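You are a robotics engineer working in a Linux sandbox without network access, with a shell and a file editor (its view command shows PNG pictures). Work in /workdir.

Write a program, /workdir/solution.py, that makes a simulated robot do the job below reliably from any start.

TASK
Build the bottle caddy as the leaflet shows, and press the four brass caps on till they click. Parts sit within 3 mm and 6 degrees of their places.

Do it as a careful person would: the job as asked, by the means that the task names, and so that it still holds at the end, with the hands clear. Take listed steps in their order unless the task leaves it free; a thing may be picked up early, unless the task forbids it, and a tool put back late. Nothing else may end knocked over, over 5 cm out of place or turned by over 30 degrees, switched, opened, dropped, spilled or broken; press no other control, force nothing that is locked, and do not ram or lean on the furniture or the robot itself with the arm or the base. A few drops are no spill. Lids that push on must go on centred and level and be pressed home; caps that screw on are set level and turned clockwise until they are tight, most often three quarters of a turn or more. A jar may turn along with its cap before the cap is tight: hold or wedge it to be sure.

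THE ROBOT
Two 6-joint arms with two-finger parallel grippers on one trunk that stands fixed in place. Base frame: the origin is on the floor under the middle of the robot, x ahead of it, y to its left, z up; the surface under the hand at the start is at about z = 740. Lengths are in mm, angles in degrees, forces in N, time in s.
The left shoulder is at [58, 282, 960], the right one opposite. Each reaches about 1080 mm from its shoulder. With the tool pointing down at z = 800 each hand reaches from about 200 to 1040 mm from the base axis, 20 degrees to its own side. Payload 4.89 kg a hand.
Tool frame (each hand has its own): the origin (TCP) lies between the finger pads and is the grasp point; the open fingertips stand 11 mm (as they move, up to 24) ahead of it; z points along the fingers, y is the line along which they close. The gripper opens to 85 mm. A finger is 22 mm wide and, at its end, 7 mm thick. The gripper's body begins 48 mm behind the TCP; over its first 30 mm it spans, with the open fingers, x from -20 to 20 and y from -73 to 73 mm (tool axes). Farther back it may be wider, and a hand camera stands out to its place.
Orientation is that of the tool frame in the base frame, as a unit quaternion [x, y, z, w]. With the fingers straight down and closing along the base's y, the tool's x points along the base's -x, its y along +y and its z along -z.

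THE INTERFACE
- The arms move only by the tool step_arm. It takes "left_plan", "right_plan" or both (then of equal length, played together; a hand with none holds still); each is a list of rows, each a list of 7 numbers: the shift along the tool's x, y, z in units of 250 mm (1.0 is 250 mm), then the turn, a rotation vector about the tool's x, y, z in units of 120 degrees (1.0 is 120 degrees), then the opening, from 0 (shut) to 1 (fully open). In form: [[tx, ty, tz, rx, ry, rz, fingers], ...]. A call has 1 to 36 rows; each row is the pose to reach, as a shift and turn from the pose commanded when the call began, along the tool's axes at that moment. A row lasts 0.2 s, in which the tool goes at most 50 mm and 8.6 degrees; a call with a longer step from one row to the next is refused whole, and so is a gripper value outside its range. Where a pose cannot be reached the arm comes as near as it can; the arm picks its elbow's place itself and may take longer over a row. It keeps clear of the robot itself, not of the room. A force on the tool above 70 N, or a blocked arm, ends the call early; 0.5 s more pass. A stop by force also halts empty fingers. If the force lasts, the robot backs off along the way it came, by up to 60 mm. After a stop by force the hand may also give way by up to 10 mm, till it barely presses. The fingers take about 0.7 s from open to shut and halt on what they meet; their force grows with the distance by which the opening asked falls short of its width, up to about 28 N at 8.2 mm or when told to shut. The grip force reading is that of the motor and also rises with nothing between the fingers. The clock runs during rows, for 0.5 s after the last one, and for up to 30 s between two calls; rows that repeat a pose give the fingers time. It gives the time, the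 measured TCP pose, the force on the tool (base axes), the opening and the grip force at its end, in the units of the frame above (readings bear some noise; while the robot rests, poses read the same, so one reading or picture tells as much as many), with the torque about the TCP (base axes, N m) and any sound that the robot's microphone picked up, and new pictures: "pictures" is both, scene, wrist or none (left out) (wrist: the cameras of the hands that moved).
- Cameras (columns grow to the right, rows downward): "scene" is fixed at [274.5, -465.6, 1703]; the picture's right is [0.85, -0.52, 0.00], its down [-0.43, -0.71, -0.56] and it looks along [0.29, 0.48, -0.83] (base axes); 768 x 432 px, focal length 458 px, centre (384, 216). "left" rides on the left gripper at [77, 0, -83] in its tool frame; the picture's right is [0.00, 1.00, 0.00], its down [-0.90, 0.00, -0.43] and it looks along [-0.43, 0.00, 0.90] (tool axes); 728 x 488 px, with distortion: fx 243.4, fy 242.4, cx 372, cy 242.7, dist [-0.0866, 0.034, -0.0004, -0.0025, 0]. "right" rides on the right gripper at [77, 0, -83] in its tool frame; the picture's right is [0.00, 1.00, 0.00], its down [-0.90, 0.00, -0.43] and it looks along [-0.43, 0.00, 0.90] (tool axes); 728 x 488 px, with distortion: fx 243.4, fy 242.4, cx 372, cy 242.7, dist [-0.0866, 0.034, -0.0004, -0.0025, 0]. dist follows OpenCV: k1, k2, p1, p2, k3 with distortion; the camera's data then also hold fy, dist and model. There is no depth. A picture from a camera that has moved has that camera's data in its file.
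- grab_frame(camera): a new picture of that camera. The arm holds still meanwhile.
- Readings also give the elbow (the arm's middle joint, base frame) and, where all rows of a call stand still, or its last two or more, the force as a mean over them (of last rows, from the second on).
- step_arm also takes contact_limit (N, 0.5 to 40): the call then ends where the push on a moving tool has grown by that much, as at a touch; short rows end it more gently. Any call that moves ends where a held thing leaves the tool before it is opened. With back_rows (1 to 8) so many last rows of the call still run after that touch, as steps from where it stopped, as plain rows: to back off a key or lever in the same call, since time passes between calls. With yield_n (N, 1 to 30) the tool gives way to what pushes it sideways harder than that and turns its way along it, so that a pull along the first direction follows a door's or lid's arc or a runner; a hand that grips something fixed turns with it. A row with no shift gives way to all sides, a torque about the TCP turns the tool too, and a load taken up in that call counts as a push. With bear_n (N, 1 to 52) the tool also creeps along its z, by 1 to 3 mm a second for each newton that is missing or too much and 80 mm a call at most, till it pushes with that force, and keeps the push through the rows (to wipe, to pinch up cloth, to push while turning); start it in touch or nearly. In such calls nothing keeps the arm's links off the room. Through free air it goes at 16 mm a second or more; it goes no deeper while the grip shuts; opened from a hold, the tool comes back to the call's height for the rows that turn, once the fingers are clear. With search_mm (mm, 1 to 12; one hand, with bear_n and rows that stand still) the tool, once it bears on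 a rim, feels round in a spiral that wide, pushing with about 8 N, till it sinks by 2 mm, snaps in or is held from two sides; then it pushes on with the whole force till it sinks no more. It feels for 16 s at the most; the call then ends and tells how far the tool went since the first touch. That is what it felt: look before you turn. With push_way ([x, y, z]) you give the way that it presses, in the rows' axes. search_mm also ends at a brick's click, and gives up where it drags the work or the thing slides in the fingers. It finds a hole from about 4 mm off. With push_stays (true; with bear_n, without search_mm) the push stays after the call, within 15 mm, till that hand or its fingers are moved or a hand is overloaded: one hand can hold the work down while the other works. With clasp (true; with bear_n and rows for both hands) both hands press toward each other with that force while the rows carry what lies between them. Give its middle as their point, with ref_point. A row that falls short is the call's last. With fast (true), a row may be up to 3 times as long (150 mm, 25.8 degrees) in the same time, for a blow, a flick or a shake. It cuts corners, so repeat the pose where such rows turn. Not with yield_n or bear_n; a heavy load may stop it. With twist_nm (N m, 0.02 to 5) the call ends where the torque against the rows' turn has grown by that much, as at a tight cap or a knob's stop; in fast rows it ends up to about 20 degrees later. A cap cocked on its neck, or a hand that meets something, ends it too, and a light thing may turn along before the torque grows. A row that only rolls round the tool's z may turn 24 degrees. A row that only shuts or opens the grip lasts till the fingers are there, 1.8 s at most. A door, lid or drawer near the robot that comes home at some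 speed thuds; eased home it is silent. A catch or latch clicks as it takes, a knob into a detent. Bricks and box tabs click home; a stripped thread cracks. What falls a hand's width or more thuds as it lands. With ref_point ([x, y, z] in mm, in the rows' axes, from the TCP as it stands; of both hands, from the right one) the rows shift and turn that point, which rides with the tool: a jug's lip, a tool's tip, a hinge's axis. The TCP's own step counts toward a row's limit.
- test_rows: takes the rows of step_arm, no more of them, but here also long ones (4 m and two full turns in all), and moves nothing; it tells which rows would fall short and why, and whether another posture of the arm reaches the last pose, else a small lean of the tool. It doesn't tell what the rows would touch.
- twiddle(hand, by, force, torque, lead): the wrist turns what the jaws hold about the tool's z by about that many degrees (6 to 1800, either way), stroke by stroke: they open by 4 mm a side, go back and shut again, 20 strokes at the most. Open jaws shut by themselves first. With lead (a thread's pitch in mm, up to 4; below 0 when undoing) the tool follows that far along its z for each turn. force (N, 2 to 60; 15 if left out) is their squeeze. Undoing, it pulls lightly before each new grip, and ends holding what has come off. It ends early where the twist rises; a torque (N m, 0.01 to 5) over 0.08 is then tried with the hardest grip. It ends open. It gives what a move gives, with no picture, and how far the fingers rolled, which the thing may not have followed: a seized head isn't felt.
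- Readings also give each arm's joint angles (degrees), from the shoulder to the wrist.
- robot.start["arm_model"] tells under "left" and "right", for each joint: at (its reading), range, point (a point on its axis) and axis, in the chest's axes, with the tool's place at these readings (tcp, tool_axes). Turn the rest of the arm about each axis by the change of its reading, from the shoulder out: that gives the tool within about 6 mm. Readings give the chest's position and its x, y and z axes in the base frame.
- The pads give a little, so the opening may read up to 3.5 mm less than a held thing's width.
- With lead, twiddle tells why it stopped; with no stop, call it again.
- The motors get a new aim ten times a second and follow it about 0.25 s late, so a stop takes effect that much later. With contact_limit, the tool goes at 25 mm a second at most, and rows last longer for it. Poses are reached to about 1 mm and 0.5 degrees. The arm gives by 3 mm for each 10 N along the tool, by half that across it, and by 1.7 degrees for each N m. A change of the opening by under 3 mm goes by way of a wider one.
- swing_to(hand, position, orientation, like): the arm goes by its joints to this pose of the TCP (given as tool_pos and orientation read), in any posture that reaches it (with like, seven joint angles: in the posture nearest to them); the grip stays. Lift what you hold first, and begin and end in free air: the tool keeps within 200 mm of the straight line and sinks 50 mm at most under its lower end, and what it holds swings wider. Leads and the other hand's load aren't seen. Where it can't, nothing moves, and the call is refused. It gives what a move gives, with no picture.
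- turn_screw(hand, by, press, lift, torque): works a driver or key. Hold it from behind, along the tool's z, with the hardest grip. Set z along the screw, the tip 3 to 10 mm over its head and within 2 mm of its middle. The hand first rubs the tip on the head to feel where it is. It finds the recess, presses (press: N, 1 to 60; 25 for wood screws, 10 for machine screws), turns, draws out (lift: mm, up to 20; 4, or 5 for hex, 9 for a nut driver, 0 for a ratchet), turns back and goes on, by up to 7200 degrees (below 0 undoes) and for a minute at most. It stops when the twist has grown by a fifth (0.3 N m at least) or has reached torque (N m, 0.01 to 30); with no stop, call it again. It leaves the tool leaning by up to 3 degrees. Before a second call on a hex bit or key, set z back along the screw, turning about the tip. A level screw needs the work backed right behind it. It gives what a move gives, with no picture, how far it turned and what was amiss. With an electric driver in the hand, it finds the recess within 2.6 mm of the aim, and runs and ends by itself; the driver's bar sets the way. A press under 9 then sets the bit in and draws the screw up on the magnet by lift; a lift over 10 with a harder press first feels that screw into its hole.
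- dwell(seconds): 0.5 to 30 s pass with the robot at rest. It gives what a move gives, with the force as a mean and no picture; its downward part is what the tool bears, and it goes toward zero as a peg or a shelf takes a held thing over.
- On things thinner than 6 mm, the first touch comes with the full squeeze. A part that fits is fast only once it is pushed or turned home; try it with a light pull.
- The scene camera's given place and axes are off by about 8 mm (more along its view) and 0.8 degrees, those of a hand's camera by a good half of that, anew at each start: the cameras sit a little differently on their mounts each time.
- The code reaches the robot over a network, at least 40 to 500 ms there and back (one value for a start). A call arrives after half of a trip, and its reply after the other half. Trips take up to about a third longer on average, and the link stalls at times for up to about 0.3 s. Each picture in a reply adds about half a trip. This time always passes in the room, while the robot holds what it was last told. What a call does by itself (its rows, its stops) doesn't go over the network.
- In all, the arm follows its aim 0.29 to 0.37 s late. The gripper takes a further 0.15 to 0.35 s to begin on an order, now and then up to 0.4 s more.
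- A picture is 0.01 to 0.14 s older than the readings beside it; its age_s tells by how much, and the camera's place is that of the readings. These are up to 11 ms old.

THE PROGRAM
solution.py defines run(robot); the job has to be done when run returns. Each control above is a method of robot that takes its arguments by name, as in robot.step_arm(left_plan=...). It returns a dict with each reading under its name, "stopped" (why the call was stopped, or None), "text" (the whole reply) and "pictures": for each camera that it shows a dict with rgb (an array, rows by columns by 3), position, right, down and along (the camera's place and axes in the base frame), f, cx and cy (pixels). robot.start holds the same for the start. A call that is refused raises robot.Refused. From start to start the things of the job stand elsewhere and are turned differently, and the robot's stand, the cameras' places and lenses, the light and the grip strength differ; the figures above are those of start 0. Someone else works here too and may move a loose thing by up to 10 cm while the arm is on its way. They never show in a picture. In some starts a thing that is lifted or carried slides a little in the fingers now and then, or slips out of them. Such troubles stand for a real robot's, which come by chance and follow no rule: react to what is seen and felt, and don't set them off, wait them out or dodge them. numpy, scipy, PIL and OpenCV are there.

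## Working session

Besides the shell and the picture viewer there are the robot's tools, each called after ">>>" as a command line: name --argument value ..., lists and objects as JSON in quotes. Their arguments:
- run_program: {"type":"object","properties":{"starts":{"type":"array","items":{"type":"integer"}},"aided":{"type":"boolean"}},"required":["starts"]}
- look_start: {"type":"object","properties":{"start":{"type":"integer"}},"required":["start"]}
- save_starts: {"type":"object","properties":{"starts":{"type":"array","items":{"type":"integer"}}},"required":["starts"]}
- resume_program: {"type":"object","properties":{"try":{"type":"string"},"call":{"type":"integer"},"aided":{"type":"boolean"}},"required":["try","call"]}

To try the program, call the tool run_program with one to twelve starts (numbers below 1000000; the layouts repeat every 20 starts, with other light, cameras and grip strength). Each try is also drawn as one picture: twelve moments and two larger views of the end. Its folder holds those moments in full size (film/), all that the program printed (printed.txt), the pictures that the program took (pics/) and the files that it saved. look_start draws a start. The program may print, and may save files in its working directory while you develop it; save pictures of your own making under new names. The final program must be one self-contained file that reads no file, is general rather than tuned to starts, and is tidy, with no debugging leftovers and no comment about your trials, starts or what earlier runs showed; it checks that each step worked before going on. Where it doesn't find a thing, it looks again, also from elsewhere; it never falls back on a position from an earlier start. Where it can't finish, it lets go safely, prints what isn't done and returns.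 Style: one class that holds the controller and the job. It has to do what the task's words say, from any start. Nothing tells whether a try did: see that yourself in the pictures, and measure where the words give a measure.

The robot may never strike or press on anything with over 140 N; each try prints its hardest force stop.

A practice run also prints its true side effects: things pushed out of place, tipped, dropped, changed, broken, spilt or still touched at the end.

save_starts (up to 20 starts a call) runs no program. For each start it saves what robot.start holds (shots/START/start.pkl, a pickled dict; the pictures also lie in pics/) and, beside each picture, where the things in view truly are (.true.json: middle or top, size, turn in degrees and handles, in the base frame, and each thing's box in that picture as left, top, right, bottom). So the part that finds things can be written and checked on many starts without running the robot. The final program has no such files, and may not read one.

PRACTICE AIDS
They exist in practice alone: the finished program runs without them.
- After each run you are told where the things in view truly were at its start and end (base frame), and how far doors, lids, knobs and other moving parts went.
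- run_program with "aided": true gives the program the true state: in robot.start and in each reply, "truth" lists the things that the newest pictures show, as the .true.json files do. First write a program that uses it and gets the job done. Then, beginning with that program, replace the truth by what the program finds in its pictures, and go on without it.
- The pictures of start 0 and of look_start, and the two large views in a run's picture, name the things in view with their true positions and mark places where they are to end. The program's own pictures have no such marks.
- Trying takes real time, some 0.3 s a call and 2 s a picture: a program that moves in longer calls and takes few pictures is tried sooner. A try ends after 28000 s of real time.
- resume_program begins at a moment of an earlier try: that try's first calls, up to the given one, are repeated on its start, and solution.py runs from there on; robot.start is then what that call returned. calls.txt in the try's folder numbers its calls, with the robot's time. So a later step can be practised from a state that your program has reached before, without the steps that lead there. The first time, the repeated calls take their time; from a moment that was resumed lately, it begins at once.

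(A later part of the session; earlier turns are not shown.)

>>> run_program --starts '[160,164,166,168,171,175,176,179,174,177,163,162]' --aided false

```text
start 160: the program ran to its end; ended at 1551 s after 735 calls; force stops 0; side effects: none; picture: runs/022_start160/film.png
truly, at the start (base frame, mm): caddy base middle [615.0, 101.0, 750.0], turned 11.0 degrees; corner post middle [520.0, -100.0, 811.0], turned 90.0 degrees; corner post middle [580.0, -100.0, 811.0], turned 90.0 degrees; corner post middle [640.0, -100.0, 811.0], turned 90.0 degrees; corner post middle [700.0, -100.0, 811.0], turned 90.0 degrees; slotted divider middle [610.0, 295.0, 789.0], turned 0.0 degrees; short side middle [610.0, 369.0, 794.0], turned 0.0 degrees; long side middle [610.0, 443.0, 794.0], turned 0.0 degrees; slotted divider middle [610.0, 332.0, 789.0], turned 0.0 degrees; short side middle [610.0, 406.0, 794.0], turned 0.0 degrees; long side middle [610.0, 480.0, 794.0], turned 0.0 degrees; handle board middle [610.0, 517.0, 850.0], turned 0.0 degrees; long rail middle [625.0, -275.0, 748.0], turned 0.0 degrees; short rail middle [620.0, -164.0, 748.0], turned -1.0 degrees; long rail middle [651.0, -384.0, 748.0], turned -151.0 degrees; short rail middle [719.0, -229.0, 748.0], turned -3.0 degrees
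truly, at the end (base frame, mm): caddy base middle [615.0, 101.0, 750.0], turned 11.0 degrees; corner post middle [716.0, 201.0, 811.0], turned -170.0 degrees; corner post middle [745.0, 43.0, 811.0], turned 101.0 degrees; corner post middle [485.0, 158.0, 811.0], turned -80.0 degrees; corner post middle [515.0, 1.0, 811.0], turned 11.0 degrees; slotted divider middle [653.0, 108.0, 792.0], turned -80.0 degrees; short side middle [731.0, 122.0, 804.0], turned -80.0 degrees; long side middle [601.0, 180.0, 804.0], turned 11.0 degrees; slotted divider middle [578.0, 94.0, 792.0], turned -79.0 degrees; short side middle [500.0, 79.0, 804.0], turned -79.0 degrees; long side middle [630.0, 22.0, 804.0], turned 11.0 degrees; handle board middle [615.0, 101.0, 860.0], turned 10.0 degrees; long rail middle [600.0, 180.0, 858.0], turned 11.0 degrees; short rail middle [500.0, 80.0, 858.0], turned 101.0 degrees; long rail middle [630.0, 21.0, 858.0], turned 10.0 degrees; short rail middle [730.0, 122.0, 858.0], turned 101.0 degrees
Trouble: the long rail slipped out of the fingers.
The caddy is built and all four caps clicked.

start 164: the program ran to its end; ended at 1461 s after 717 calls; force stops 0; side effects: none; picture: runs/022_start164/film.png
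truly, at the start (base frame, mm): caddy base middle [520.0, 139.0, 750.0], turned -161.0 degrees; corner post middle [370.0, -100.0, 811.0], turned 90.0 degrees; corner post middle [430.0, -100.0, 811.0], turned 90.0 degrees; corner post middle [490.0, -100.0, 811.0], turned 90.0 degrees; corner post middle [550.0, -100.0, 811.0], turned 90.0 degrees; slotted divider middle [460.0, 295.0, 789.0], turned 0.0 degrees; short side middle [460.0, 369.0, 794.0], turned 0.0 degrees; long side middle [460.0, 443.0, 794.0], turned 0.0 degrees; slotted divider middle [460.0, 332.0, 789.0], turned 0.0 degrees; short side middle [460.0, 406.0, 794.0], turned 0.0 degrees; long side middle [460.0, 480.0, 794.0], turned 0.0 degrees; handle board middle [460.0, 517.0, 850.0], turned 0.0 degrees; long rail middle [400.0, -280.0, 748.0], turned 3.0 degrees; short rail middle [453.0, -176.0, 748.0], turned 2.0 degrees; long rail middle [443.0, -442.0, 748.0], turned 177.0 degrees; short rail middle [451.0, -226.0, 748.0], turned 3.0 degrees
truly, at the end (base frame, mm): caddy base middle [518.0, 140.0, 750.0], turned -160.0 degrees; corner post middle [381.0, 176.0, 811.0], turned -70.0 degrees; corner post middle [435.0, 26.0, 812.0], turned 20.0 degrees; corner post middle [656.0, 104.0, 811.0], turned 110.0 degrees; corner post middle [602.0, 255.0, 811.0], turned -160.0 degrees; slotted divider middle [554.0, 153.0, 792.0], turned -70.0 degrees; short side middle [629.0, 180.0, 804.0], turned -70.0 degrees; long side middle [491.0, 216.0, 804.0], turned 19.0 degrees; slotted divider middle [483.0, 128.0, 792.0], turned -70.0 degrees; short side middle [408.0, 102.0, 804.0], turned -70.0 degrees; long side middle [546.0, 65.0, 804.0], turned 19.0 degrees; handle board middle [519.0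, 141.0, 860.0], turned 20.0 degrees; long rail middle [545.0, 64.0, 858.0], turned 20.0 degrees; short rail middle [629.0, 179.0, 858.0], turned 110.0 degrees; long rail middle [491.0, 216.0, 858.0], turned -160.0 degrees; short rail middle [408.0, 101.0, 858.0], turned 110.0 degrees
Trouble: the short rail is not where it was.
The caddy is built and all four caps clicked.

start 166: the program ran to its end; ended at 1751 s after 797 calls; force stops 0; side effects: none; picture: runs/022_start166/film.png
truly, at the start (base frame, mm): caddy base middle [486.0, -22.0, 750.0], turned 25.0 degrees; corner post middle [420.0, -200.0, 811.0], turned 90.0 degrees; corner post middle [480.0, -200.0, 811.0], turned 90.0 degrees; corner post middle [540.0, -200.0, 811.0], turned 90.0 degrees; corner post middle [600.0, -200.0, 811.0], turned 90.0 degrees; slotted divider middle [510.0, 195.0, 789.0], turned 0.0 degrees; short side middle [510.0, 269.0, 794.0], turned 0.0 degrees; long side middle [510.0, 343.0, 794.0], turned 0.0 degrees; slotted divider middle [510.0, 232.0, 789.0], turned 0.0 degrees; short side middle [510.0, 306.0, 794.0], turned 0.0 degrees; long side middle [510.0, 380.0, 794.0], turned 0.0 degrees; handle board middle [510.0, 417.0, 850.0], turned 0.0 degrees; long rail middle [500.0, -335.0, 748.0], turned -1.0 degrees; short rail middle [536.0, -506.0, 748.0], turned -6.0 degrees; long rail middle [578.0, -404.0, 748.0], turned -2.0 degrees; short rail middle [682.0, -213.0, 748.0], turned -93.0 degrees
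truly, at the end (base frame, mm): caddy base middle [487.0, -22.0, 750.0], turned 25.0 degrees; corner post middle [414.0, -144.0, 811.0], turned 25.0 degrees; corner post middle [346.0, 1.0, 811.0], turned -65.0 degrees; corner post middle [627.0, -46.0, 811.0], turned 115.0 degrees; corner post middle [559.0, 100.0, 811.0], turned -155.0 degrees; slotted divider middle [521.0, -6.0, 792.0], turned -65.0 degrees; short side middle [593.0, 28.0, 804.0], turned -65.0 degrees; long side middle [453.0, 51.0, 804.0], turned 25.0 degrees; slotted divider middle [452.0, -38.0, 792.0], turned -65.0 degrees; short side middle [380.0, -71.0, 804.0], turned -65.0 degrees; long side middle [521.0, -95.0, 804.0], turned 25.0 degrees; handle board middle [486.0, -22.0, 860.0], turned 25.0 degrees; long rail middle [520.0, -95.0, 858.0], turned 25.0 degrees; short rail middle [593.0, 27.0, 858.0], turned 115.0 degrees; long rail middle [452.0, 51.0, 858.0], turned 25.0 degrees; short rail middle [380.0, -71.0, 858.0], turned -65.0 degrees
Trouble: the long side slipped out of the fingers.
Trouble: the long side did not go in.
The caddy is built and all four caps clicked.

start 168: the program ran to its end; ended at 1537 s after 687 calls; force stops 0; side effects: none; picture: runs/022_start168/film.png
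truly, at the start (base frame, mm): caddy base middle [626.0, 104.0, 750.0], turned -12.0 degrees; corner post middle [570.0, -150.0, 811.0], turned 90.0 degrees; corner post middle [630.0, -150.0, 811.0], turned 90.0 degrees; corner post middle [690.0, -150.0, 811.0], turned 90.0 degrees; corner post middle [750.0, -150.0, 811.0], turned 90.0 degrees; slotted divider middle [660.0, 245.0, 789.0], turned 0.0 degrees; short side middle [660.0, 319.0, 794.0], turned 0.0 degrees; long side middle [660.0, 393.0, 794.0], turned 0.0 degrees; slotted divider middle [660.0, 282.0, 789.0], turned 0.0 degrees; short side middle [660.0, 356.0, 794.0], turned 0.0 degrees; long side middle [660.0, 430.0, 794.0], turned 0.0 degrees; handle board middle [660.0, 467.0, 850.0], turned 0.0 degrees; long rail middle [703.0, -220.0, 748.0], turned -179.0 degrees; short rail middle [848.0, -42.0, 748.0], turned 76.0 degrees; long rail middle [644.0, -377.0, 748.0], turned 0.0 degrees; short rail middle [752.0, -287.0, 748.0], turned 11.0 degrees
truly, at the end (base frame, mm): caddy base middle [626.0, 104.0, 750.0], turned -12.0 degrees; corner post middle [757.0, 158.0, 811.0], turned 168.0 degrees; corner post middle [724.0, 2.0, 812.0], turned 78.0 degrees; corner post middle [527.0, 207.0, 811.0], turned -102.0 degrees; corner post middle [495.0, 50.0, 812.0], turned -12.0 degrees; slotted divider middle [663.0, 96.0, 792.0], turned -102.0 degrees; short side middle [741.0, 80.0, 804.0], turned -102.0 degrees; long side middle [642.0, 183.0, 804.0], turned -12.0 degrees; slotted divider middle [589.0, 112.0, 792.0], turned -102.0 degrees; short side middle [511.0, 128.0, 804.0], turned -102.0 degrees; long side middle [609.0, 25.0, 804.0], turned -12.0 degrees; handle board middle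 [626.0, 104.0, 860.0], turned -11.0 degrees; long rail middle [609.0, 25.0, 858.0], turned 168.0 degrees; short rail middle [511.0, 129.0, 858.0], turned 78.0 degrees; long rail middle [642.0, 183.0, 858.0], turned -12.0 degrees; short rail middle [740.0, 80.0, 858.0], turned 78.0 degrees
Trouble: the short rail is not where it was.
The caddy is built and all four caps clicked.

start 171: the program ran to its end; ended at 1414 s after 646 calls; force stops 0; side effects: none; picture: runs/022_start171/film.png
truly, at the start (base frame, mm): caddy base middle [643.0, 41.0, 750.0], turned 7.0 degrees; corner post middle [520.0, -200.0, 811.0], turned 90.0 degrees; corner post middle [580.0, -200.0, 811.0], turned 90.0 degrees; corner post middle [640.0, -200.0, 811.0], turned 90.0 degrees; corner post middle [700.0, -200.0, 811.0], turned 90.0 degrees; slotted divider middle [610.0, 195.0, 789.0], turned 0.0 degrees; short side middle [610.0, 269.0, 794.0], turned 0.0 degrees; long side middle [610.0, 343.0, 794.0], turned 0.0 degrees; slotted divider middle [610.0, 232.0, 789.0], turned 0.0 degrees; short side middle [610.0, 306.0, 794.0], turned 0.0 degrees; long side middle [610.0, 380.0, 794.0], turned 0.0 degrees; handle board middle [610.0, 417.0, 850.0], turned 0.0 degrees; long rail middle [634.0, -382.0, 748.0], turned -2.0 degrees; short rail middle [606.0, -277.0, 748.0], turned 17.0 degrees; long rail middle [740.0, -496.0, 748.0], turned 11.0 degrees; short rail middle [783.0, -192.0, 748.0], turned 88.0 degrees
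truly, at the end (base frame, mm): caddy base middle [643.0, 41.0, 750.0], turned 7.0 degrees; corner post middle [537.0, -53.0, 812.0], turned 8.0 degrees; corner post middle [748.0, 136.0, 811.0], turned -173.0 degrees; corner post middle [769.0, -23.0, 811.0], turned 97.0 degrees; corner post middle [516.0, 106.0, 811.0], turned -83.0 degrees; slotted divider middle [680.0, 46.0, 792.0], turned -83.0 degrees; short side middle [759.0, 57.0, 804.0], turned -83.0 degrees; long side middle [632.0, 121.0, 804.0], turned 7.0 degrees; slotted divider middle [605.0, 36.0, 792.0], turned -83.0 degrees; short side middle [526.0, 27.0, 804.0], turned -83.0 degrees; long side middle [652.0, -38.0, 804.0], turned 7.0 degrees; handle board middle [642.0, 41.0, 860.0], turned 7.0 degrees; long rail middle [632.0, 121.0, 858.0], turned 7.0 degrees; short rail middle [758.0, 56.0, 858.0], turned 97.0 degrees; long rail middle [652.0, -39.0, 858.0], turned 7.0 degrees; short rail middle [527.0, 26.0, 858.0], turned 97.0 degrees
The caddy is built and all four caps clicked.

start 175: the program ran to its end; ended at 3000 s after 1297 calls; force stops 0; side effects: none; picture: runs/022_start175/film.png
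truly, at the start (base frame, mm): caddy base middle [492.0, 61.0, 750.0], turned 47.0 degrees; corner post middle [420.0, -150.0, 811.0], turned 90.0 degrees; corner post middle [480.0, -150.0, 811.0], turned 90.0 degrees; corner post middle [540.0, -150.0, 811.0], turned 90.0 degrees; corner post middle [600.0, -150.0, 811.0], turned 90.0 degrees; slotted divider middle [510.0, 245.0, 789.0], turned 0.0 degrees; short side middle [510.0, 319.0, 794.0], turned 0.0 degrees; long side middle [510.0, 393.0, 794.0], turned 0.0 degrees; slotted divider middle [510.0, 282.0, 789.0], turned 0.0 degrees; short side middle [510.0, 356.0, 794.0], turned 0.0 degrees; long side middle [510.0, 430.0, 794.0], turned 0.0 degrees; handle board middle [510.0, 467.0, 850.0], turned 0.0 degrees; long rail middle [538.0, -317.0, 748.0], turned -3.0 degrees; short rail middle [521.0, -216.0, 748.0], turned -1.0 degrees; long rail middle [685.0, -432.0, 748.0], turned -161.0 degrees; short rail middle [525.0, -270.0, 748.0], turned 0.0 degrees
truly, at the end (base frame, mm): caddy base middle [489.0, 58.0, 750.0], turned 48.0 degrees; corner post middle [470.0, -83.0, 812.0], turned 48.0 degrees; corner post middle [351.0, 25.0, 811.0], turned -42.0 degrees; corner post middle [626.0, 93.0, 811.0], turned 139.0 degrees; corner post middle [508.0, 199.0, 811.0], turned -132.0 degrees; slotted divider middle [514.0, 87.0, 792.0], turned -42.0 degrees; short side middle [567.0, 146.0, 804.0], turned -42.0 degrees; long side middle [548.0, 5.0, 804.0], turned -132.0 degrees; slotted divider middle [463.0, 30.0, 792.0], turned -42.0 degrees; short side middle [410.0, -28.0, 804.0], turned -42.0 degrees; long side middle [429.0, 112.0, 804.0], turned -132.0 degrees; handle board middle [489.0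, 58.0, 860.0], turned 49.0 degrees; long rail middle [549.0, 4.0, 858.0], turned 48.0 degrees; short rail middle [410.0, -29.0, 858.0], turned -42.0 degrees; long rail middle [429.0, 112.0, 858.0], turned -132.0 degrees; short rail middle [567.0, 145.0, 858.0], turned -42.0 degrees
Trouble: the long side did not go in.
Trouble: the post did not go in.
Trouble: the long rail is not where it was.
Trouble: the long rail slipped out of the fingers.
Trouble: the long rail slipped out of the fingers.
Trouble: the cap slipped out of the fingers.
The caddy is built and all four caps clicked.

start 176: the program ran to its end; ended at 522 s after 211 calls; force stops 0; side effects: none; picture: runs/022_start176/film.png
truly, at the start (base frame, mm): caddy base middle [537.0, 5.0, 750.0], turned -89.0 degrees; corner post middle [520.0, -200.0, 811.0], turned 90.0 degrees; corner post middle [580.0, -200.0, 811.0], turned 90.0 degrees; corner post middle [640.0, -200.0, 811.0], turned 90.0 degrees; corner post middle [700.0, -200.0, 811.0], turned 90.0 degrees; slotted divider middle [610.0, 195.0, 789.0], turned 0.0 degrees; short side middle [610.0, 269.0, 794.0], turned 0.0 degrees; long side middle [610.0, 343.0, 794.0], turned 0.0 degrees; slotted divider middle [610.0, 232.0, 789.0], turned 0.0 degrees; short side middle [610.0, 306.0, 794.0], turned 0.0 degrees; long side middle [610.0, 380.0, 794.0], turned 0.0 degrees; handle board middle [610.0, 417.0, 850.0], turned 0.0 degrees; long rail middle [613.0, -380.0, 748.0], turned -4.0 degrees; short rail middle [599.0, -252.0, 748.0], turned 4.0 degrees; long rail middle [607.0, -445.0, 748.0], turned -8.0 degrees; short rail middle [581.0, -316.0, 748.0], turned -10.0 degrees
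truly, at the end (base frame, mm): caddy base middle [537.0, 5.0, 750.0], turned -89.0 degrees; corner post middle [520.0, -200.0, 811.0], turned 90.0 degrees; corner post middle [580.0, -200.0, 811.0], turned 90.0 degrees; corner post middle [640.0, -200.0, 811.0], turned 90.0 degrees; corner post middle [700.0, -200.0, 811.0], turned 90.0 degrees; slotted divider middle [536.0, 50.0, 791.0], turned 1.0 degrees; short side middle [610.0, 269.0, 794.0], turned 0.0 degrees; long side middle [610.0, 343.0, 794.0], turned 0.0 degrees; slotted divider middle [466.0, -1.0, 763.0], turned 2.0 degrees; short side middle [610.0, 306.0, 794.0], turned 0.0 degrees; long side middle [610.0, 380.0, 794.0], turned 0.0 degrees; handle board middle [610.0, 417.0, 850.0], turned 0.0 degrees; long rail middle [613.0, -380.0, 748.0], turned -4.0 degrees; short rail middle [599.0, -252.0, 748.0], turned 4.0 degrees; long rail middle [607.0, -445.0, 748.0], turned -8.0 degrees; short rail middle [581.0, -316.0, 748.0], turned -10.0 degrees
Trouble: the divider slipped out of the fingers.
Trouble: the right hand found no free way.
Trouble: the right hand found no free way.
Trouble: the right hand found no free way.
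Trouble: the right hand found no free way.
Trouble: the right hand found no free way.
Trouble: the right hand found no free way.
Trouble: the right hand found no free way.
Trouble: the right hand found no free way.
Trouble: the right hand found no free way.
Trouble: the right hand found no free way.
Trouble: the right hand found no free way.
Not done, still to be fitted: divider, post, post, post, post, long side, long side, short side, short side, handle, long rail, long rail, short rail, short rail, cap, cap, cap, cap

start 179: the program ran to its end; ended at 1259 s after 651 calls; force stops 0; side effects: none; picture: runs/022_start179/film.png
truly, at the start (base frame, mm): caddy base middle [645.0, 26.0, 750.0], turned -6.0 degrees; corner post middle [520.0, -200.0, 811.0], turned 90.0 degrees; corner post middle [580.0, -200.0, 811.0], turned 90.0 degrees; corner post middle [640.0, -200.0, 811.0], turned 90.0 degrees; corner post middle [700.0, -200.0, 811.0], turned 90.0 degrees; slotted divider middle [610.0, 195.0, 789.0], turned 0.0 degrees; short side middle [610.0, 269.0, 794.0], turned 0.0 degrees; long side middle [610.0, 343.0, 794.0], turned 0.0 degrees; slotted divider middle [610.0, 232.0, 789.0], turned 0.0 degrees; short side middle [610.0, 306.0, 794.0], turned 0.0 degrees; long side middle [610.0, 380.0, 794.0], turned 0.0 degrees; handle board middle [610.0, 417.0, 850.0], turned 0.0 degrees; long rail middle [648.0, -364.0, 748.0], turned -4.0 degrees; short rail middle [671.0, -510.0, 748.0], turned 15.0 degrees; long rail middle [625.0, -430.0, 748.0], turned 0.0 degrees; short rail middle [451.0, -397.0, 748.0], turned 87.0 degrees
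truly, at the end (base frame, mm): caddy base middle [645.0, 26.0, 750.0], turned -6.0 degrees; corner post middle [520.0, -42.0, 811.0], turned -6.0 degrees; corner post middle [770.0, 93.0, 811.0], turned 174.0 degrees; corner post middle [753.0, -66.0, 811.0], turned 84.0 degrees; corner post middle [537.0, 117.0, 811.0], turned -96.0 degrees; slotted divider middle [682.0, 21.0, 792.0], turned -96.0 degrees; short side middle [762.0, 14.0, 804.0], turned -96.0 degrees; long side middle [654.0, 106.0, 804.0], turned -6.0 degrees; slotted divider middle [606.0, 30.0, 792.0], turned -96.0 degrees; short side middle [528.0, 37.0, 804.0], turned -96.0 degrees; long side middle [635.0, -54.0, 804.0], turned -6.0 degrees; handle board middle [644.0, 26.0, 860.0], turned -6.0 degrees; long rail middle [636.0, -54.0, 858.0], turned -6.0 degrees; short rail middle [761.0, 14.0, 858.0], turned 84.0 degrees; long rail middle [653.0, 106.0, 858.0], turned -6.0 degrees; short rail middle [528.0, 38.0, 858.0], turned -96.0 degrees
The caddy is built and all four caps clicked.

start 174: the program ran to its end; ended at 1229 s after 647 calls; force stops 0; side effects: none; picture: runs/022_start174/film.png
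truly, at the start (base frame, mm): caddy base middle [560.0, 53.0, 750.0], turned 176.0 degrees; corner post middle [470.0, -200.0, 811.0], turned 90.0 degrees; corner post middle [530.0, -200.0, 811.0], turned 90.0 degrees; corner post middle [590.0, -200.0, 811.0], turned 90.0 degrees; corner post middle [650.0, -200.0, 811.0], turned 90.0 degrees; slotted divider middle [560.0, 195.0, 789.0], turned 0.0 degrees; short side middle [560.0, 269.0, 794.0], turned 0.0 degrees; long side middle [560.0, 343.0, 794.0], turned 0.0 degrees; slotted divider middle [560.0, 232.0, 789.0], turned 0.0 degrees; short side middle [560.0, 306.0, 794.0], turned 0.0 degrees; long side middle [560.0, 380.0, 794.0], turned 0.0 degrees; handle board middle [560.0, 417.0, 850.0], turned 0.0 degrees; long rail middle [587.0, -381.0, 748.0], turned -1.0 degrees; short rail middle [405.0, -399.0, 748.0], turned 82.0 degrees; long rail middle [713.0, -469.0, 748.0], turned -14.0 degrees; short rail middle [601.0, -317.0, 748.0], turned -14.0 degrees
truly, at the end (base frame, mm): caddy base middle [560.0, 53.0, 750.0], turned 176.0 degrees; corner post middle [438.0, -19.0, 811.0], turned -4.0 degrees; corner post middle [449.0, 141.0, 811.0], turned -95.0 degrees; corner post middle [683.0, 124.0, 811.0], turned 176.0 degrees; corner post middle [672.0, -35.0, 811.0], turned 86.0 degrees; slotted divider middle [598.0, 50.0, 792.0], turned -94.0 degrees; short side middle [677.0, 45.0, 804.0], turned -94.0 degrees; long side middle [566.0, 132.0, 804.0], turned -4.0 degrees; slotted divider middle [523.0, 55.0, 792.0], turned -94.0 degrees; short side middle [443.0, 60.0, 804.0], turned -94.0 degrees; long side middle [555.0, -28.0, 804.0], turned -4.0 degrees; handle board middle [561.0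, 52.0, 860.0], turned -4.0 degrees; long rail middle [555.0, -28.0, 858.0], turned -4.0 degrees; short rail middle [443.0, 61.0, 858.0], turned -94.0 degrees; long rail middle [565.0, 133.0, 858.0], turned -4.0 degrees; short rail middle [677.0, 44.0, 858.0], turned 86.0 degrees
The caddy is built and all four caps clicked.

start 177: the program ran to its end; ended at 1312 s after 654 calls; force stops 0; side effects: none; picture: runs/022_start177/film.png
truly, at the start (base frame, mm): caddy base middle [618.0, 58.0, 750.0], turned 8.0 degrees; corner post middle [470.0, -150.0, 811.0], turned 90.0 degrees; corner post middle [530.0, -150.0, 811.0], turned 90.0 degrees; corner post middle [590.0, -150.0, 811.0], turned 90.0 degrees; corner post middle [650.0, -150.0, 811.0], turned 90.0 degrees; slotted divider middle [560.0, 245.0, 789.0], turned 0.0 degrees; short side middle [560.0, 319.0, 794.0], turned 0.0 degrees; long side middle [560.0, 393.0, 794.0], turned 0.0 degrees; slotted divider middle [560.0, 282.0, 789.0], turned 0.0 degrees; short side middle [560.0, 356.0, 794.0], turned 0.0 degrees; long side middle [560.0, 430.0, 794.0], turned 0.0 degrees; handle board middle [560.0, 467.0, 850.0], turned 0.0 degrees; long rail middle [581.0, -477.0, 748.0], turned -152.0 degrees; short rail middle [762.0, -267.0, 748.0], turned -151.0 degrees; long rail middle [621.0, -371.0, 748.0], turned -1.0 degrees; short rail middle [505.0, -258.0, 748.0], turned 2.0 degrees
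truly, at the end (base frame, mm): caddy base middle [618.0, 58.0, 750.0], turned 8.0 degrees; corner post middle [513.0, -38.0, 812.0], turned 8.0 degrees; corner post middle [745.0, -5.0, 811.0], turned 97.0 degrees; corner post middle [722.0, 153.0, 811.0], turned -172.0 degrees; corner post middle [490.0, 121.0, 811.0], turned -82.0 degrees; slotted divider middle [655.0, 64.0, 792.0], turned -82.0 degrees; short side middle [734.0, 74.0, 804.0], turned -82.0 degrees; long side middle [606.0, 137.0, 804.0], turned 8.0 degrees; slotted divider middle [580.0, 53.0, 792.0], turned -82.0 degrees; short side middle [501.0, 42.0, 804.0], turned -82.0 degrees; long side middle [628.0, -22.0, 804.0], turned 8.0 degrees; handle board middle [617.0, 59.0, 860.0], turned 8.0 degrees; long rail middle [628.0, -21.0, 858.0], turned -172.0 degrees; short rail middle [501.0, 41.0, 858.0], turned -82.0 degrees; long rail middle [606.0, 138.0, 858.0], turned 8.0 degrees; short rail middle [733.0, 74.0, 858.0], turned 98.0 degrees
The caddy is built and all four caps clicked.

start 163: the program ran to its end; ended at 1441 s after 695 calls; force stops 0; side effects: none; picture: runs/022_start163/film.png
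truly, at the start (base frame, mm): caddy base middle [608.0, 12.0, 750.0], turned -136.0 degrees; corner post middle [470.0, -200.0, 811.0], turned 90.0 degrees; corner post middle [530.0, -200.0, 811.0], turned 90.0 degrees; corner post middle [590.0, -200.0, 811.0], turned 90.0 degrees; corner post middle [650.0, -200.0, 811.0], turned 90.0 degrees; slotted divider middle [560.0, 195.0, 789.0], turned 0.0 degrees; short side middle [560.0, 269.0, 794.0], turned 0.0 degrees; long side middle [560.0, 343.0, 794.0], turned 0.0 degrees; slotted divider middle [560.0, 232.0, 789.0], turned 0.0 degrees; short side middle [560.0, 306.0, 794.0], turned 0.0 degrees; long side middle [560.0, 380.0, 794.0], turned 0.0 degrees; handle board middle [560.0, 417.0, 850.0], turned 0.0 degrees; long rail middle [583.0, -387.0, 748.0], turned 2.0 degrees; short rail middle [619.0, -257.0, 748.0], turned -180.0 degrees; long rail middle [583.0, -474.0, 748.0], turned -167.0 degrees; short rail middle [633.0, -317.0, 748.0], turned -9.0 degrees
truly, at the end (base frame, mm): caddy base middle [608.0, 12.0, 750.0], turned -136.0 degrees; corner post middle [468.0, -11.0, 811.0], turned -46.0 degrees; corner post middle [578.0, -127.0, 811.0], turned 44.0 degrees; corner post middle [748.0, 35.0, 811.0], turned 133.0 degrees; corner post middle [637.0, 150.0, 811.0], turned -137.0 degrees; slotted divider middle [635.0, 38.0, 792.0], turned -46.0 degrees; short side middle [692.0, 92.0, 804.0], turned -46.0 degrees; long side middle [663.0, -47.0, 804.0], turned 43.0 degrees; slotted divider middle [579.0, -15.0, 792.0], turned -46.0 degrees; short side middle [522.0, -69.0, 804.0], turned -46.0 degrees; long side middle [551.0, 69.0, 804.0], turned 44.0 degrees; handle board middle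 [607.0, 11.0, 860.0], turned 44.0 degrees; long rail middle [663.0, -47.0, 858.0], turned 43.0 degrees; short rail middle [523.0, -69.0, 858.0], turned 133.0 degrees; long rail middle [552.0, 69.0, 858.0], turned -136.0 degrees; short rail middle [692.0, 92.0, 858.0], turned 134.0 degrees
Trouble: the fingers did not get hold of the short rail.
The caddy is built and all four caps clicked.

start 162: the program ran to its end; ended at 1356 s after 701 calls; force stops 0; side effects: none; picture: runs/022_start162/film.png
truly, at the start (base frame, mm): caddy base middle [516.0, 94.0, 750.0], turned 84.0 degrees; corner post middle [470.0, -100.0, 811.0], turned 90.0 degrees; corner post middle [530.0, -100.0, 811.0], turned 90.0 degrees; corner post middle [590.0, -100.0, 811.0], turned 90.0 degrees; corner post middle [650.0, -100.0, 811.0], turned 90.0 degrees; slotted divider middle [560.0, 295.0, 789.0], turned 0.0 degrees; short side middle [560.0, 369.0, 794.0], turned 0.0 degrees; long side middle [560.0, 443.0, 794.0], turned 0.0 degrees; slotted divider middle [560.0, 332.0, 789.0], turned 0.0 degrees; short side middle [560.0, 406.0, 794.0], turned 0.0 degrees; long side middle [560.0, 480.0, 794.0], turned 0.0 degrees; handle board middle [560.0, 517.0, 850.0], turned 0.0 degrees; long rail middle [555.0, -288.0, 748.0], turned 1.0 degrees; short rail middle [492.0, -160.0, 748.0], turned 1.0 degrees; long rail middle [691.0, -345.0, 748.0], turned 179.0 degrees; short rail middle [602.0, -222.0, 748.0], turned -7.0 degrees
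truly, at the end (base frame, mm): caddy base middle [515.0, 94.0, 750.0], turned 84.0 degrees; corner post middle [448.0, 218.0, 812.0], turned -96.0 degrees; corner post middle [607.0, 202.0, 811.0], turned 174.0 degrees; corner post middle [583.0, -31.0, 811.0], turned 83.0 degrees; corner post middle [423.0, -14.0, 811.0], turned -6.0 degrees; slotted divider middle [519.0, 132.0, 792.0], turned -6.0 degrees; short side middle [528.0, 211.0, 804.0], turned -6.0 degrees; long side middle [595.0, 85.0, 804.0], turned -96.0 degrees; slotted divider middle [511.0, 56.0, 792.0], turned -6.0 degrees; short side middle [504.0, -23.0, 804.0], turned -6.0 degrees; long side middle [436.0, 103.0, 804.0], turned -96.0 degrees; handle board middle [515.0, 95.0, 860.0], turned -97.0 degrees; long rail middle [435.0, 102.0, 858.0], turned 84.0 degrees; short rail middle [503.0, -23.0, 858.0], turned -6.0 degrees; long rail middle [595.0, 85.0, 858.0], turned -96.0 degrees; short rail middle [528.0, 211.0, 858.0], turned -6.0 degrees
Trouble: the cap is not where it was.
The caddy is built and all four caps clicked.
```

View /workdir/runs/022_start176/film.png

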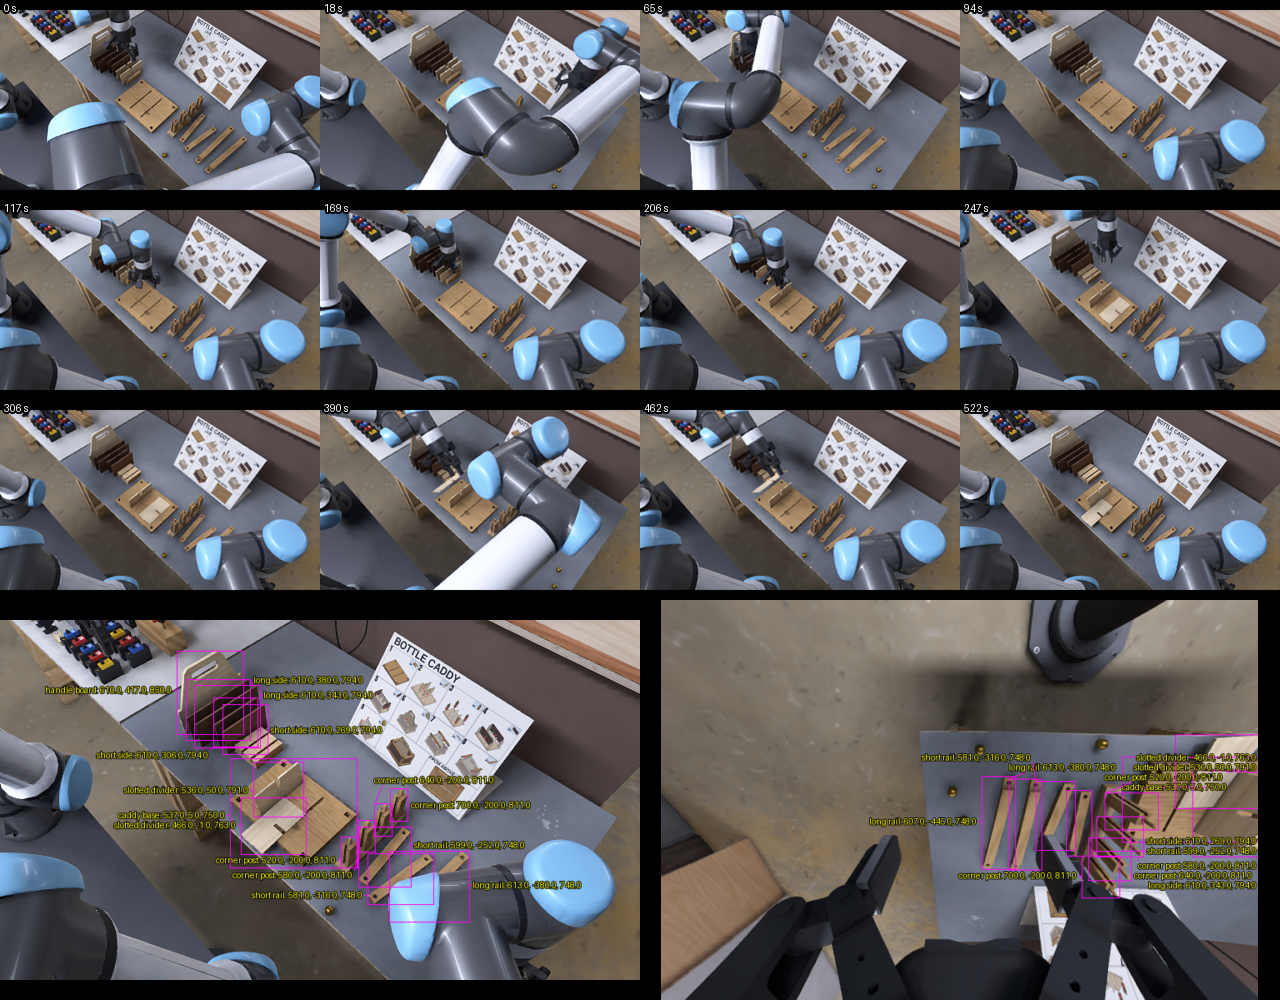

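```bash
cd /workdir && cat src/c_motion.py && tail -70 runs/022_start176/calls.txt | cut -c1-220
```

```text
class CaddyBuilder:
    """Holds the controller of both arms and the job."""

    def __init__(self, robot):
        self.robot = robot
        self.reply = robot.start
        self.tool, self.width, self.force, self.aim, self.opening = {}, {}, {}, {}, {}
        self.mount = {hand: MOUNT for hand in HANDS}
        self.shoulder = {hand: np.add(robot.start["arm_model"][hand]["point"][0], robot.start["chest position"])
                         for hand in HANDS}
        self.first_joints = {hand: list(map(float, robot.start[f"{hand}_joint angles"])) for hand in HANDS}
        self.twists = {hand: [] for hand in HANDS}
        self.load = {hand: None for hand in HANDS}
        self.calibrated = self.clicked = False
        self.read(robot.start)
        for hand in HANDS:
            self.aim[hand], self.opening[hand] = self.tool[hand], min(85.0, self.width[hand])
        self.things, self.tried, self.table = [], [], None
        self.furniture = {kind: self.add(kind) for kind in ("leaflet", "base", "rack", "stand")}
        self.base = self.furniture["base"]
        self.parts = [self.add(kind, place, self.furniture[store]) for store in STOCK for kind, place in STOCK[store]]
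        self.parts += [self.add(kind) for kind in SEATS if not HANDLING[kind].store for _ in SEATS[kind]]

    # ------------------------------------------------------------ controller

    def read(self, reply):
        """Takes in the readings of a reply, and notices a load that is gone."""
        self.reply = reply
        for hand in HANDS:
            self.tool[hand] = pose(reply[f"{hand}_tool_pos"])
            self.tool[hand][:3, :3] = Rotation.from_quat(reply[f"{hand}_orientation"]).as_matrix()
            self.width[hand] = reply[f"{hand}_gripper_width"]
            self.force[hand] = np.array(reply.get(f"{hand}_mean force", reply[f"{hand}_force"]))
        heard = reply.get("heard") or ""
        if "snap" in heard or "pop" in heard:
            self.clicked = heard.rfind("snap") > heard.rfind("pop")
        for hand, part in self.load.items():
            if part:
                before, part.pose = part.pose, self.tool[hand] @ part.grip
                if self.width[hand] < part.span / 2 or f"({hand} hand): the held thing left" in (reply["stopped"] or ""):
                    part.pose[:3, 3] = (before[:3, 3] + part.pose[:3, 3]) / 2
                    self.lose(part)
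                    self.aim.update(self.tool)
                    raise RuntimeError(f"the {part.kind} slipped out of the fingers")

    def view_of(self, hand, picture):
        """A picture with its camera's pose. The tool's reading gives the place; the camera's
        own data give the axes more finely, once their slight steady error is taken out."""
        axes = Rotation.from_matrix(np.c_[picture["right"], picture["down"], picture["along"]] @ MOUNT[:3, :3].T)
        self.twists[hand].append((Rotation.from_matrix(self.tool[hand][:3, :3]) * axes.inv()).as_rotvec())
        tool = self.tool[hand].copy()
        tool[:3, :3] = (Rotation.from_rotvec(np.mean(self.twists[hand][-12:], 0)) * axes).as_matrix()
        self.tool[hand] = tool
        fingers = self.hand_bodies(hand)[:-1] + self.hand_bodies(OTHER[hand])
        loads = [body for part in self.load.values() if part for body in bodies_of(part.form, part.pose)]
        return SimpleNamespace(hand=hand, rgb=picture["rgb"], tool=tool, camera=tool @ self.mount[hand], weight=1.0,
                               fingers=fingers, hands=fingers + loads,
                               focal=(picture["f"], picture.get("fy", picture["f"])),
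                               centre=(picture["cx"] - 0.5, picture["cy"] - 0.5), dist=picture.get("dist", np.zeros(5)))

    def look(self, hand):
        return self.view_of(hand, self.robot.grab_frame(camera=hand)["pictures"][hand])

    def posture(self, hand, tool):
        """How the arm stands with the tool at a pose: the heading of its plane, the turn of its last
        joint, how far its two long links stretch, and points along the middle of its wrist and forearm."""
        wrist = placed(tool, (0, 0, -242))
        x, y, _ = wrist - self.shoulder[hand]
        heading = np.arctan2(y, x) + SIDE[hand] * np.arcsin(min(1, 134 / np.hypot(x, y)))
        across = np.array([-np.sin(heading), np.cos(heading), 0])
        link = unit(np.cross(tool[:3, 2], across))
        knuckle = wrist - 100 * link
        up = np.cross(knuckle - self.shoulder[hand], across)
        bend = np.arccos(np.clip((up @ up + 392 ** 2 - 426 ** 2) / (2 * 392 * length(up)), -1, 1))
        forearm = unit(np.sin(bend) * up + np.cos(bend) * np.cross(up, across))
        corner = knuckle + SIDE[hand] * 127 * across
        return SimpleNamespace(heading=np.degrees(heading), turn=np.degrees(np.arctan2(-link @ tool[:3, 1], -link @ tool[:3, 0])),
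                               stretch=length(up), axis=np.r_[np.linspace(wrist, knuckle, 3), np.linspace(knuckle, corner, 4),
                                                              np.linspace(corner, corner + 392 * forearm, 10)])

    def spare_reach(self, hand, tool):
        """How far a pose is from the limits of the arm: of its reach, of its joints,
        and of its nearness to itself and the trunk. Negative where it cannot get there."""
        arm = self.posture(hand, tool)
        x, y, _ = arm.axis[0] - self.shoulder[hand]
        return min(808 - arm.stretch, 10 * (168 - abs(arm.turn)), 10 * (58 + SIDE[hand] * arm.heading),
                   arm.stretch - 152 - 4 * tilt_of(tool @ DOWN), x - 110, np.hypot(x, y) - 200)

    def arm_room(self, hand, tool, bodies):
        """The gap between some bodies or the table, and the arm behind the hand."""
        return clearance(self.posture(hand, tool).axis, bodies, ARM_RADIUS + 40) - ARM_RADIUS

    def line(self, hand, start, end, step=45.0, turn=8.0):
        """Poses along a straight line; the wrist turns the way that its range allows."""
        first, last = (self.posture(hand, tool) for tool in (start, end))
        yaws = [yaw_of(tool @ DOWN) for tool in (start, end)]
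        leans = [pose(yaw=-yaw) @ tool for yaw, tool in zip(yaws, (start, end))]
        swing = last.turn - first.turn + wrapped(last.heading - first.heading)
        swing += wrapped(yaws[1] - yaws[0] - swing)
        lean, shift = offset(*leans) * (0, 0, 0, 1, 1, 1), end[:3, 3] - start[:3, 3]
        count = int(max(length(shift) / step, (abs(swing) + length(lean)) / turn)) + 1
        poses = []
        for share in np.arange(1, count + 1) / count:
            poses.append(pose(yaw=yaws[0] + share * swing) @ leans[0] @ nudge(share * lean))
            poses[-1][:3, 3] = start[:3, 3] + share * shift
        return poses

    def arrived(self, hand):
        miss = offset(self.aim[hand], self.tool[hand])
        return max(length(miss[:3]), length(miss[3:])) < 15 + 0.4 * length(self.force[hand])

    def play(self, hand, poses, opening=None, **options):
        """Sends poses as rows. Returns why the arm was stopped, or None."""
        if opening is not None:
            self.opening[hand] = min(85, opening)
        while poses:
            steps = [offset(self.aim[hand], target) for target in poses[:36]]
            count = next((i for i, step in enumerate(steps) if length(step[3:]) > 170), len(steps))
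            rows = [[*map(float, step[:3] / 250), *map(float, step[3:] / 120), float(self.opening[hand] / 85)]
                    for step in steps[:count]]
            self.read(self.robot.step_arm(**{f"{hand}_plan": rows}, pictures="none", **options))
            self.aim[hand], poses = poses[count - 1], poses[count:]
            if not (self.reply["stopped"] or poses or self.arrived(hand)):
                self.read(self.robot.dwell(seconds=0.7))
            if self.reply["stopped"] or not (poses or self.arrived(hand)):
                self.aim[hand] = self.tool[hand]
                if "blocked" in (self.reply["stopped"] or ""):
                    raise RuntimeError(f"the {hand} arm was blocked")
                return self.reply["stopped"] or "the pose was not reached"
        return None

    def move(self, hand, *targets, step=45.0, turn=8.0, **options):
        poses = []
        for target in targets:
            poses += self.line(hand, poses[-1] if poses else self.aim[hand], target, step, turn)
        return self.play(hand, poses + poses[-1:], **options)

    def grip(self, hand, opening):
        return self.play(hand, [self.aim[hand]] * 2, opening)

    def settle(self, hand, target):
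        """Moves to a pose. The arm's error changes a little from spot to spot, so not all of it is taken out."""
        self.move(hand, target)
        error = self.tool[hand][:3, 3] - target[:3, 3]
        if length(np.cross(error, target[:3, 2])) > 0.8:
            self.move(hand, shifted(self.aim[hand], -max(0.5, 1 - 0.75 / length(error)) * error))

    # ------------------------------------------------------------ the things on the table

    def add(self, kind, matrix=np.eye(4), holder=None):
        """A thing's holder is what it stands in. In a hand, its grip is its pose there and its span what lies
        between the pads. Its seat is its place on the base once it is built in. It is lost until it is found."""
        self.things.append(SimpleNamespace(kind=kind, form=SHAPES[kind], pose=matrix, holder=holder,
                                           grip=None, span=0, seat=None, lost=holder is None))
        return self.things[-1]

    def of_kind(self, kind):
        return [thing for thing in self.things if thing.kind == kind]

    def group(self, thing):
        """A thing with all that stands in it."""
        return [thing] + [other for other in self.things if other.holder is thing]

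    def whole(self, thing):
        return compound([(each.form, inverse(thing.pose) @ each.pose) for each in self.group(thing)])

    def put(self, thing, matrix):
        change = matrix @ inverse(thing.pose)
        for each in self.group(thing):
            each.pose = change @ each.pose
        thing.lost = False

    def unload(self, part):
        part.grip = None
        self.load = {hand: None if load is part else load for hand, load in self.load.items()}

    def lose(self, thing):
        self.unload(thing)
        thing.lost, thing.holder, thing.seat = True, None, None

    def astray(self, part):
        """Whether a part lies otherwise than the kit came."""
        return part.holder is None and (HANDLING[part.kind].store is not None or tilt_of(part.pose) > 4)

    def known(self, *skipped):
        return [thing for thing in self.things
                if thing.grip is None and not (thing.holder or thing).lost and all(thing is not s for s in skipped)]

    def obstacles(self, *skipped):
        return [body for thing in self.known(*skipped) for body in bodies_of(thing.form, thing.pose)]

    # ------------------------------------------------------------ getting about

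    def hand_bodies(self, hand):
        return bodies_of(gripper_shape(round(self.width[hand])), self.tool[hand])

    def surroundings(self, hand):
        """All that a hand has to keep clear of; a lost thing may still be where it was."""
        things = [thing for thing in self.things if thing is not self.load[hand] and not (thing.lost and thing.kind in SEATS)]
        return [body for thing in things for body in bodies_of(thing.form, thing.pose)] + self.hand_bodies(OTHER[hand])

    def room(self, hand, tool, bodies):
        """The gap between some bodies or the table, and the arm, the hand and its load at a pose."""
        part = self.load[hand]
        points = gripper_shape(round(max(self.opening[hand], self.width[hand]))).skin
        points = np.r_[points, placed(part.grip, part.form.skin)] if part else points
        return min(clearance(placed(tool, points), bodies), self.arm_room(hand, tool, bodies))

    def within_reach(self, hand, tool, spare=3.0):
        """The pose, drawn toward the shoulder as far as it takes for the arm to get there."""
        inward = unit((self.shoulder[hand] - tool[:3, 3]) * (1, 1, 0))
        nearer = (shifted(tool, inward * distance) for distance in range(0, 200, 5))
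        return next((each for each in nearer if self.spare_reach(hand, each) >= spare), tool)

    def route(self, hand, target):
        """Stops on a free way to a pose: straight there, or up, across and down. None if there is none."""
        start, bodies = self.aim[hand], self.surroundings(hand)

        def free(a, b, margin):
            poses = self.line(hand, a, b, 18, 8)
            return (all(self.spare_reach(hand, tool) > -4 for tool in poses)
                    and all(self.room(hand, tool, bodies) >= margin for tool in poses))

        ends = [min(4, self.room(hand, tool, bodies)) - 2 for tool in (start, target)]
        if ends[1] < -2 or self.spare_reach(hand, target) <= -4:
            return None
        for margin in (30, 18) if self.load[hand] else (18,):
            if free(start, target, margin):
                return [target]
            for upright, height in product((False, True), np.arange(max(start[2, 3], target[2, 3]), 1200, 20)):
                up, over = (raised(levelled(tool @ DOWN) @ DOWN if upright else tool, height - tool[2, 3])
                            for tool in (start, target))
                up, over = self.within_reach(hand, up, 0), self.within_reach(hand, over, 0)
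                if free(up, over, margin) and free(start, up, ends[0]) and free(over, target, ends[1]):
                    return [up, over, target]
        return None

    def travel(self, hand, target, opening=None):
        """Goes to a pose by a free way. Tells whether the hand got there."""
        stops = self.route(hand, target)
        if stops is None:
            return False
        poses = []
        for stop in stops:
            here = poses[-1] if poses else self.aim[hand]
            if length(offset(here, stop)) > 0.5 or stop is target:
                poses += self.line(hand, here, stop, 40) + [stop]
        stopped = self.play(hand, poses)
        if not stopped and opening is not None and abs(opening - self.opening[hand]) >= 1:
            stopped = self.grip(hand, opening)
        if length(self.force[hand]) > 12 or "limit" in (stopped or ""):
            self.back_off(hand)
        return not stopped

    def back_off(self, hand):
        """After a bump, gives way and rises; the nearest thing is not where it was thought to be."""
        points = placed(self.tool[hand], gripper_shape(round(self.width[hand])).skin)
        nearest = min(self.known(), key=lambda thing: gap(points, bodies_of(thing.form, thing.pose), 300), default=self.base)
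        away = shifted(self.tool[hand], 8 * unit(self.force[hand]))
        self.move(hand, away, self.within_reach(hand, raised(away, 120)), contact_limit=10)
        self.lose(nearest.holder or nearest)
        raise RuntimeError(f"the {hand} hand bumped into something")

    def park(self, hand):
        """Takes a hand to its resting place; if no straight way leads there, it is raised and swings there by its joints."""
        if length(offset(self.aim[hand], PARKED[hand])) < 10 or self.travel(hand, PARKED[hand]):
            return
        above_all = [solid(box(2000, 2000, (0, 1030)))]
        rise = max(0, 40 - self.room(hand, self.tool[hand], above_all))
        self.move(hand, self.within_reach(hand, raised(self.tool[hand], rise)), contact_limit=10)
        if self.room(hand, self.tool[hand], above_all) < 0:
            raise RuntimeError(f"the {hand} hand cannot get clear")
        target = raised(PARKED[hand], max(0, self.tool[hand][2, 3] - PARKED[hand][2, 3]))
        self.read(self.robot.swing_to(hand=hand, position=target[:3, 3].tolist(), like=self.first_joints[hand],
                                      orientation=Rotation.from_matrix(target[:3, :3]).as_quat().tolist()))
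        self.aim[hand] = self.tool[hand]

    def go(self, hand, *choices, opening=None):
        """Goes to the first of some poses that it can get to, if need be by way of its resting place."""
        if not any(self.travel(hand, target, opening) for target in choices):
            self.park(hand)
            if not any(self.travel(hand, target, opening) for target in choices):
                raise RuntimeError(f"the {hand} hand found no free way")

    def take_turn(self, hand):
        """Gets the other hand out of the way."""
        self.park(OTHER[hand])
142 371.4 s step_arm
143 371.6 s grab_frame
144 373.2 s step_arm
145 373.4 s grab_frame
146 374.9 s step_arm
147 376.2 s step_arm
148 378.1 s step_arm
149 379.4 s step_arm
150 381.7 s step_arm
151 383.4 s step_arm
152 385.6 s step_arm
153 390.0 s step_arm
154 390.2 s grab_frame
155 390.5 s grab_frame
156 395.1 s step_arm
157 396.8 s step_arm
158 401.1 s step_arm
159 401.3 s grab_frame
160 401.6 s grab_frame
161 406.1 s step_arm
162 407.9 s step_arm
163 412.2 s step_arm
164 412.4 s grab_frame
165 412.7 s grab_frame
166 417.3 s step_arm
167 419.1 s step_arm
168 423.4 s step_arm
169 423.6 s grab_frame
170 423.9 s grab_frame
171 428.4 s step_arm
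172 430.1 s step_arm
173 434.4 s step_arm
174 434.6 s grab_frame
175 434.9 s grab_frame
176 439.4 s step_arm
177 441.2 s step_arm
178 445.5 s step_arm
179 445.7 s grab_frame
180 446.0 s grab_frame
181 450.5 s step_arm
182 452.2 s step_arm
183 456.5 s step_arm
184 456.7 s grab_frame
185 457.0 s grab_frame
186 461.6 s step_arm
187 463.3 s step_arm
188 467.6 s step_arm
189 467.8 s grab_frame
190 468.1 s grab_frame
191 472.6 s step_arm
192 474.3 s step_arm
193 478.7 s step_arm
194 478.9 s grab_frame
195 479.2 s grab_frame
196 483.7 s step_arm
197 485.4 s step_arm
198 489.7 s step_arm
199 489.9 s grab_frame
200 490.2 s grab_frame
201 494.7 s step_arm
202 496.4 s step_arm
203 500.8 s step_arm
204 500.9 s grab_frame
205 501.2 s grab_frame
206 505.8 s step_arm
207 512.8 s step_arm
208 515.2 s step_arm
209 516.7 s step_arm
210 518.5 s step_arm
211 522.3 s step_arm
```

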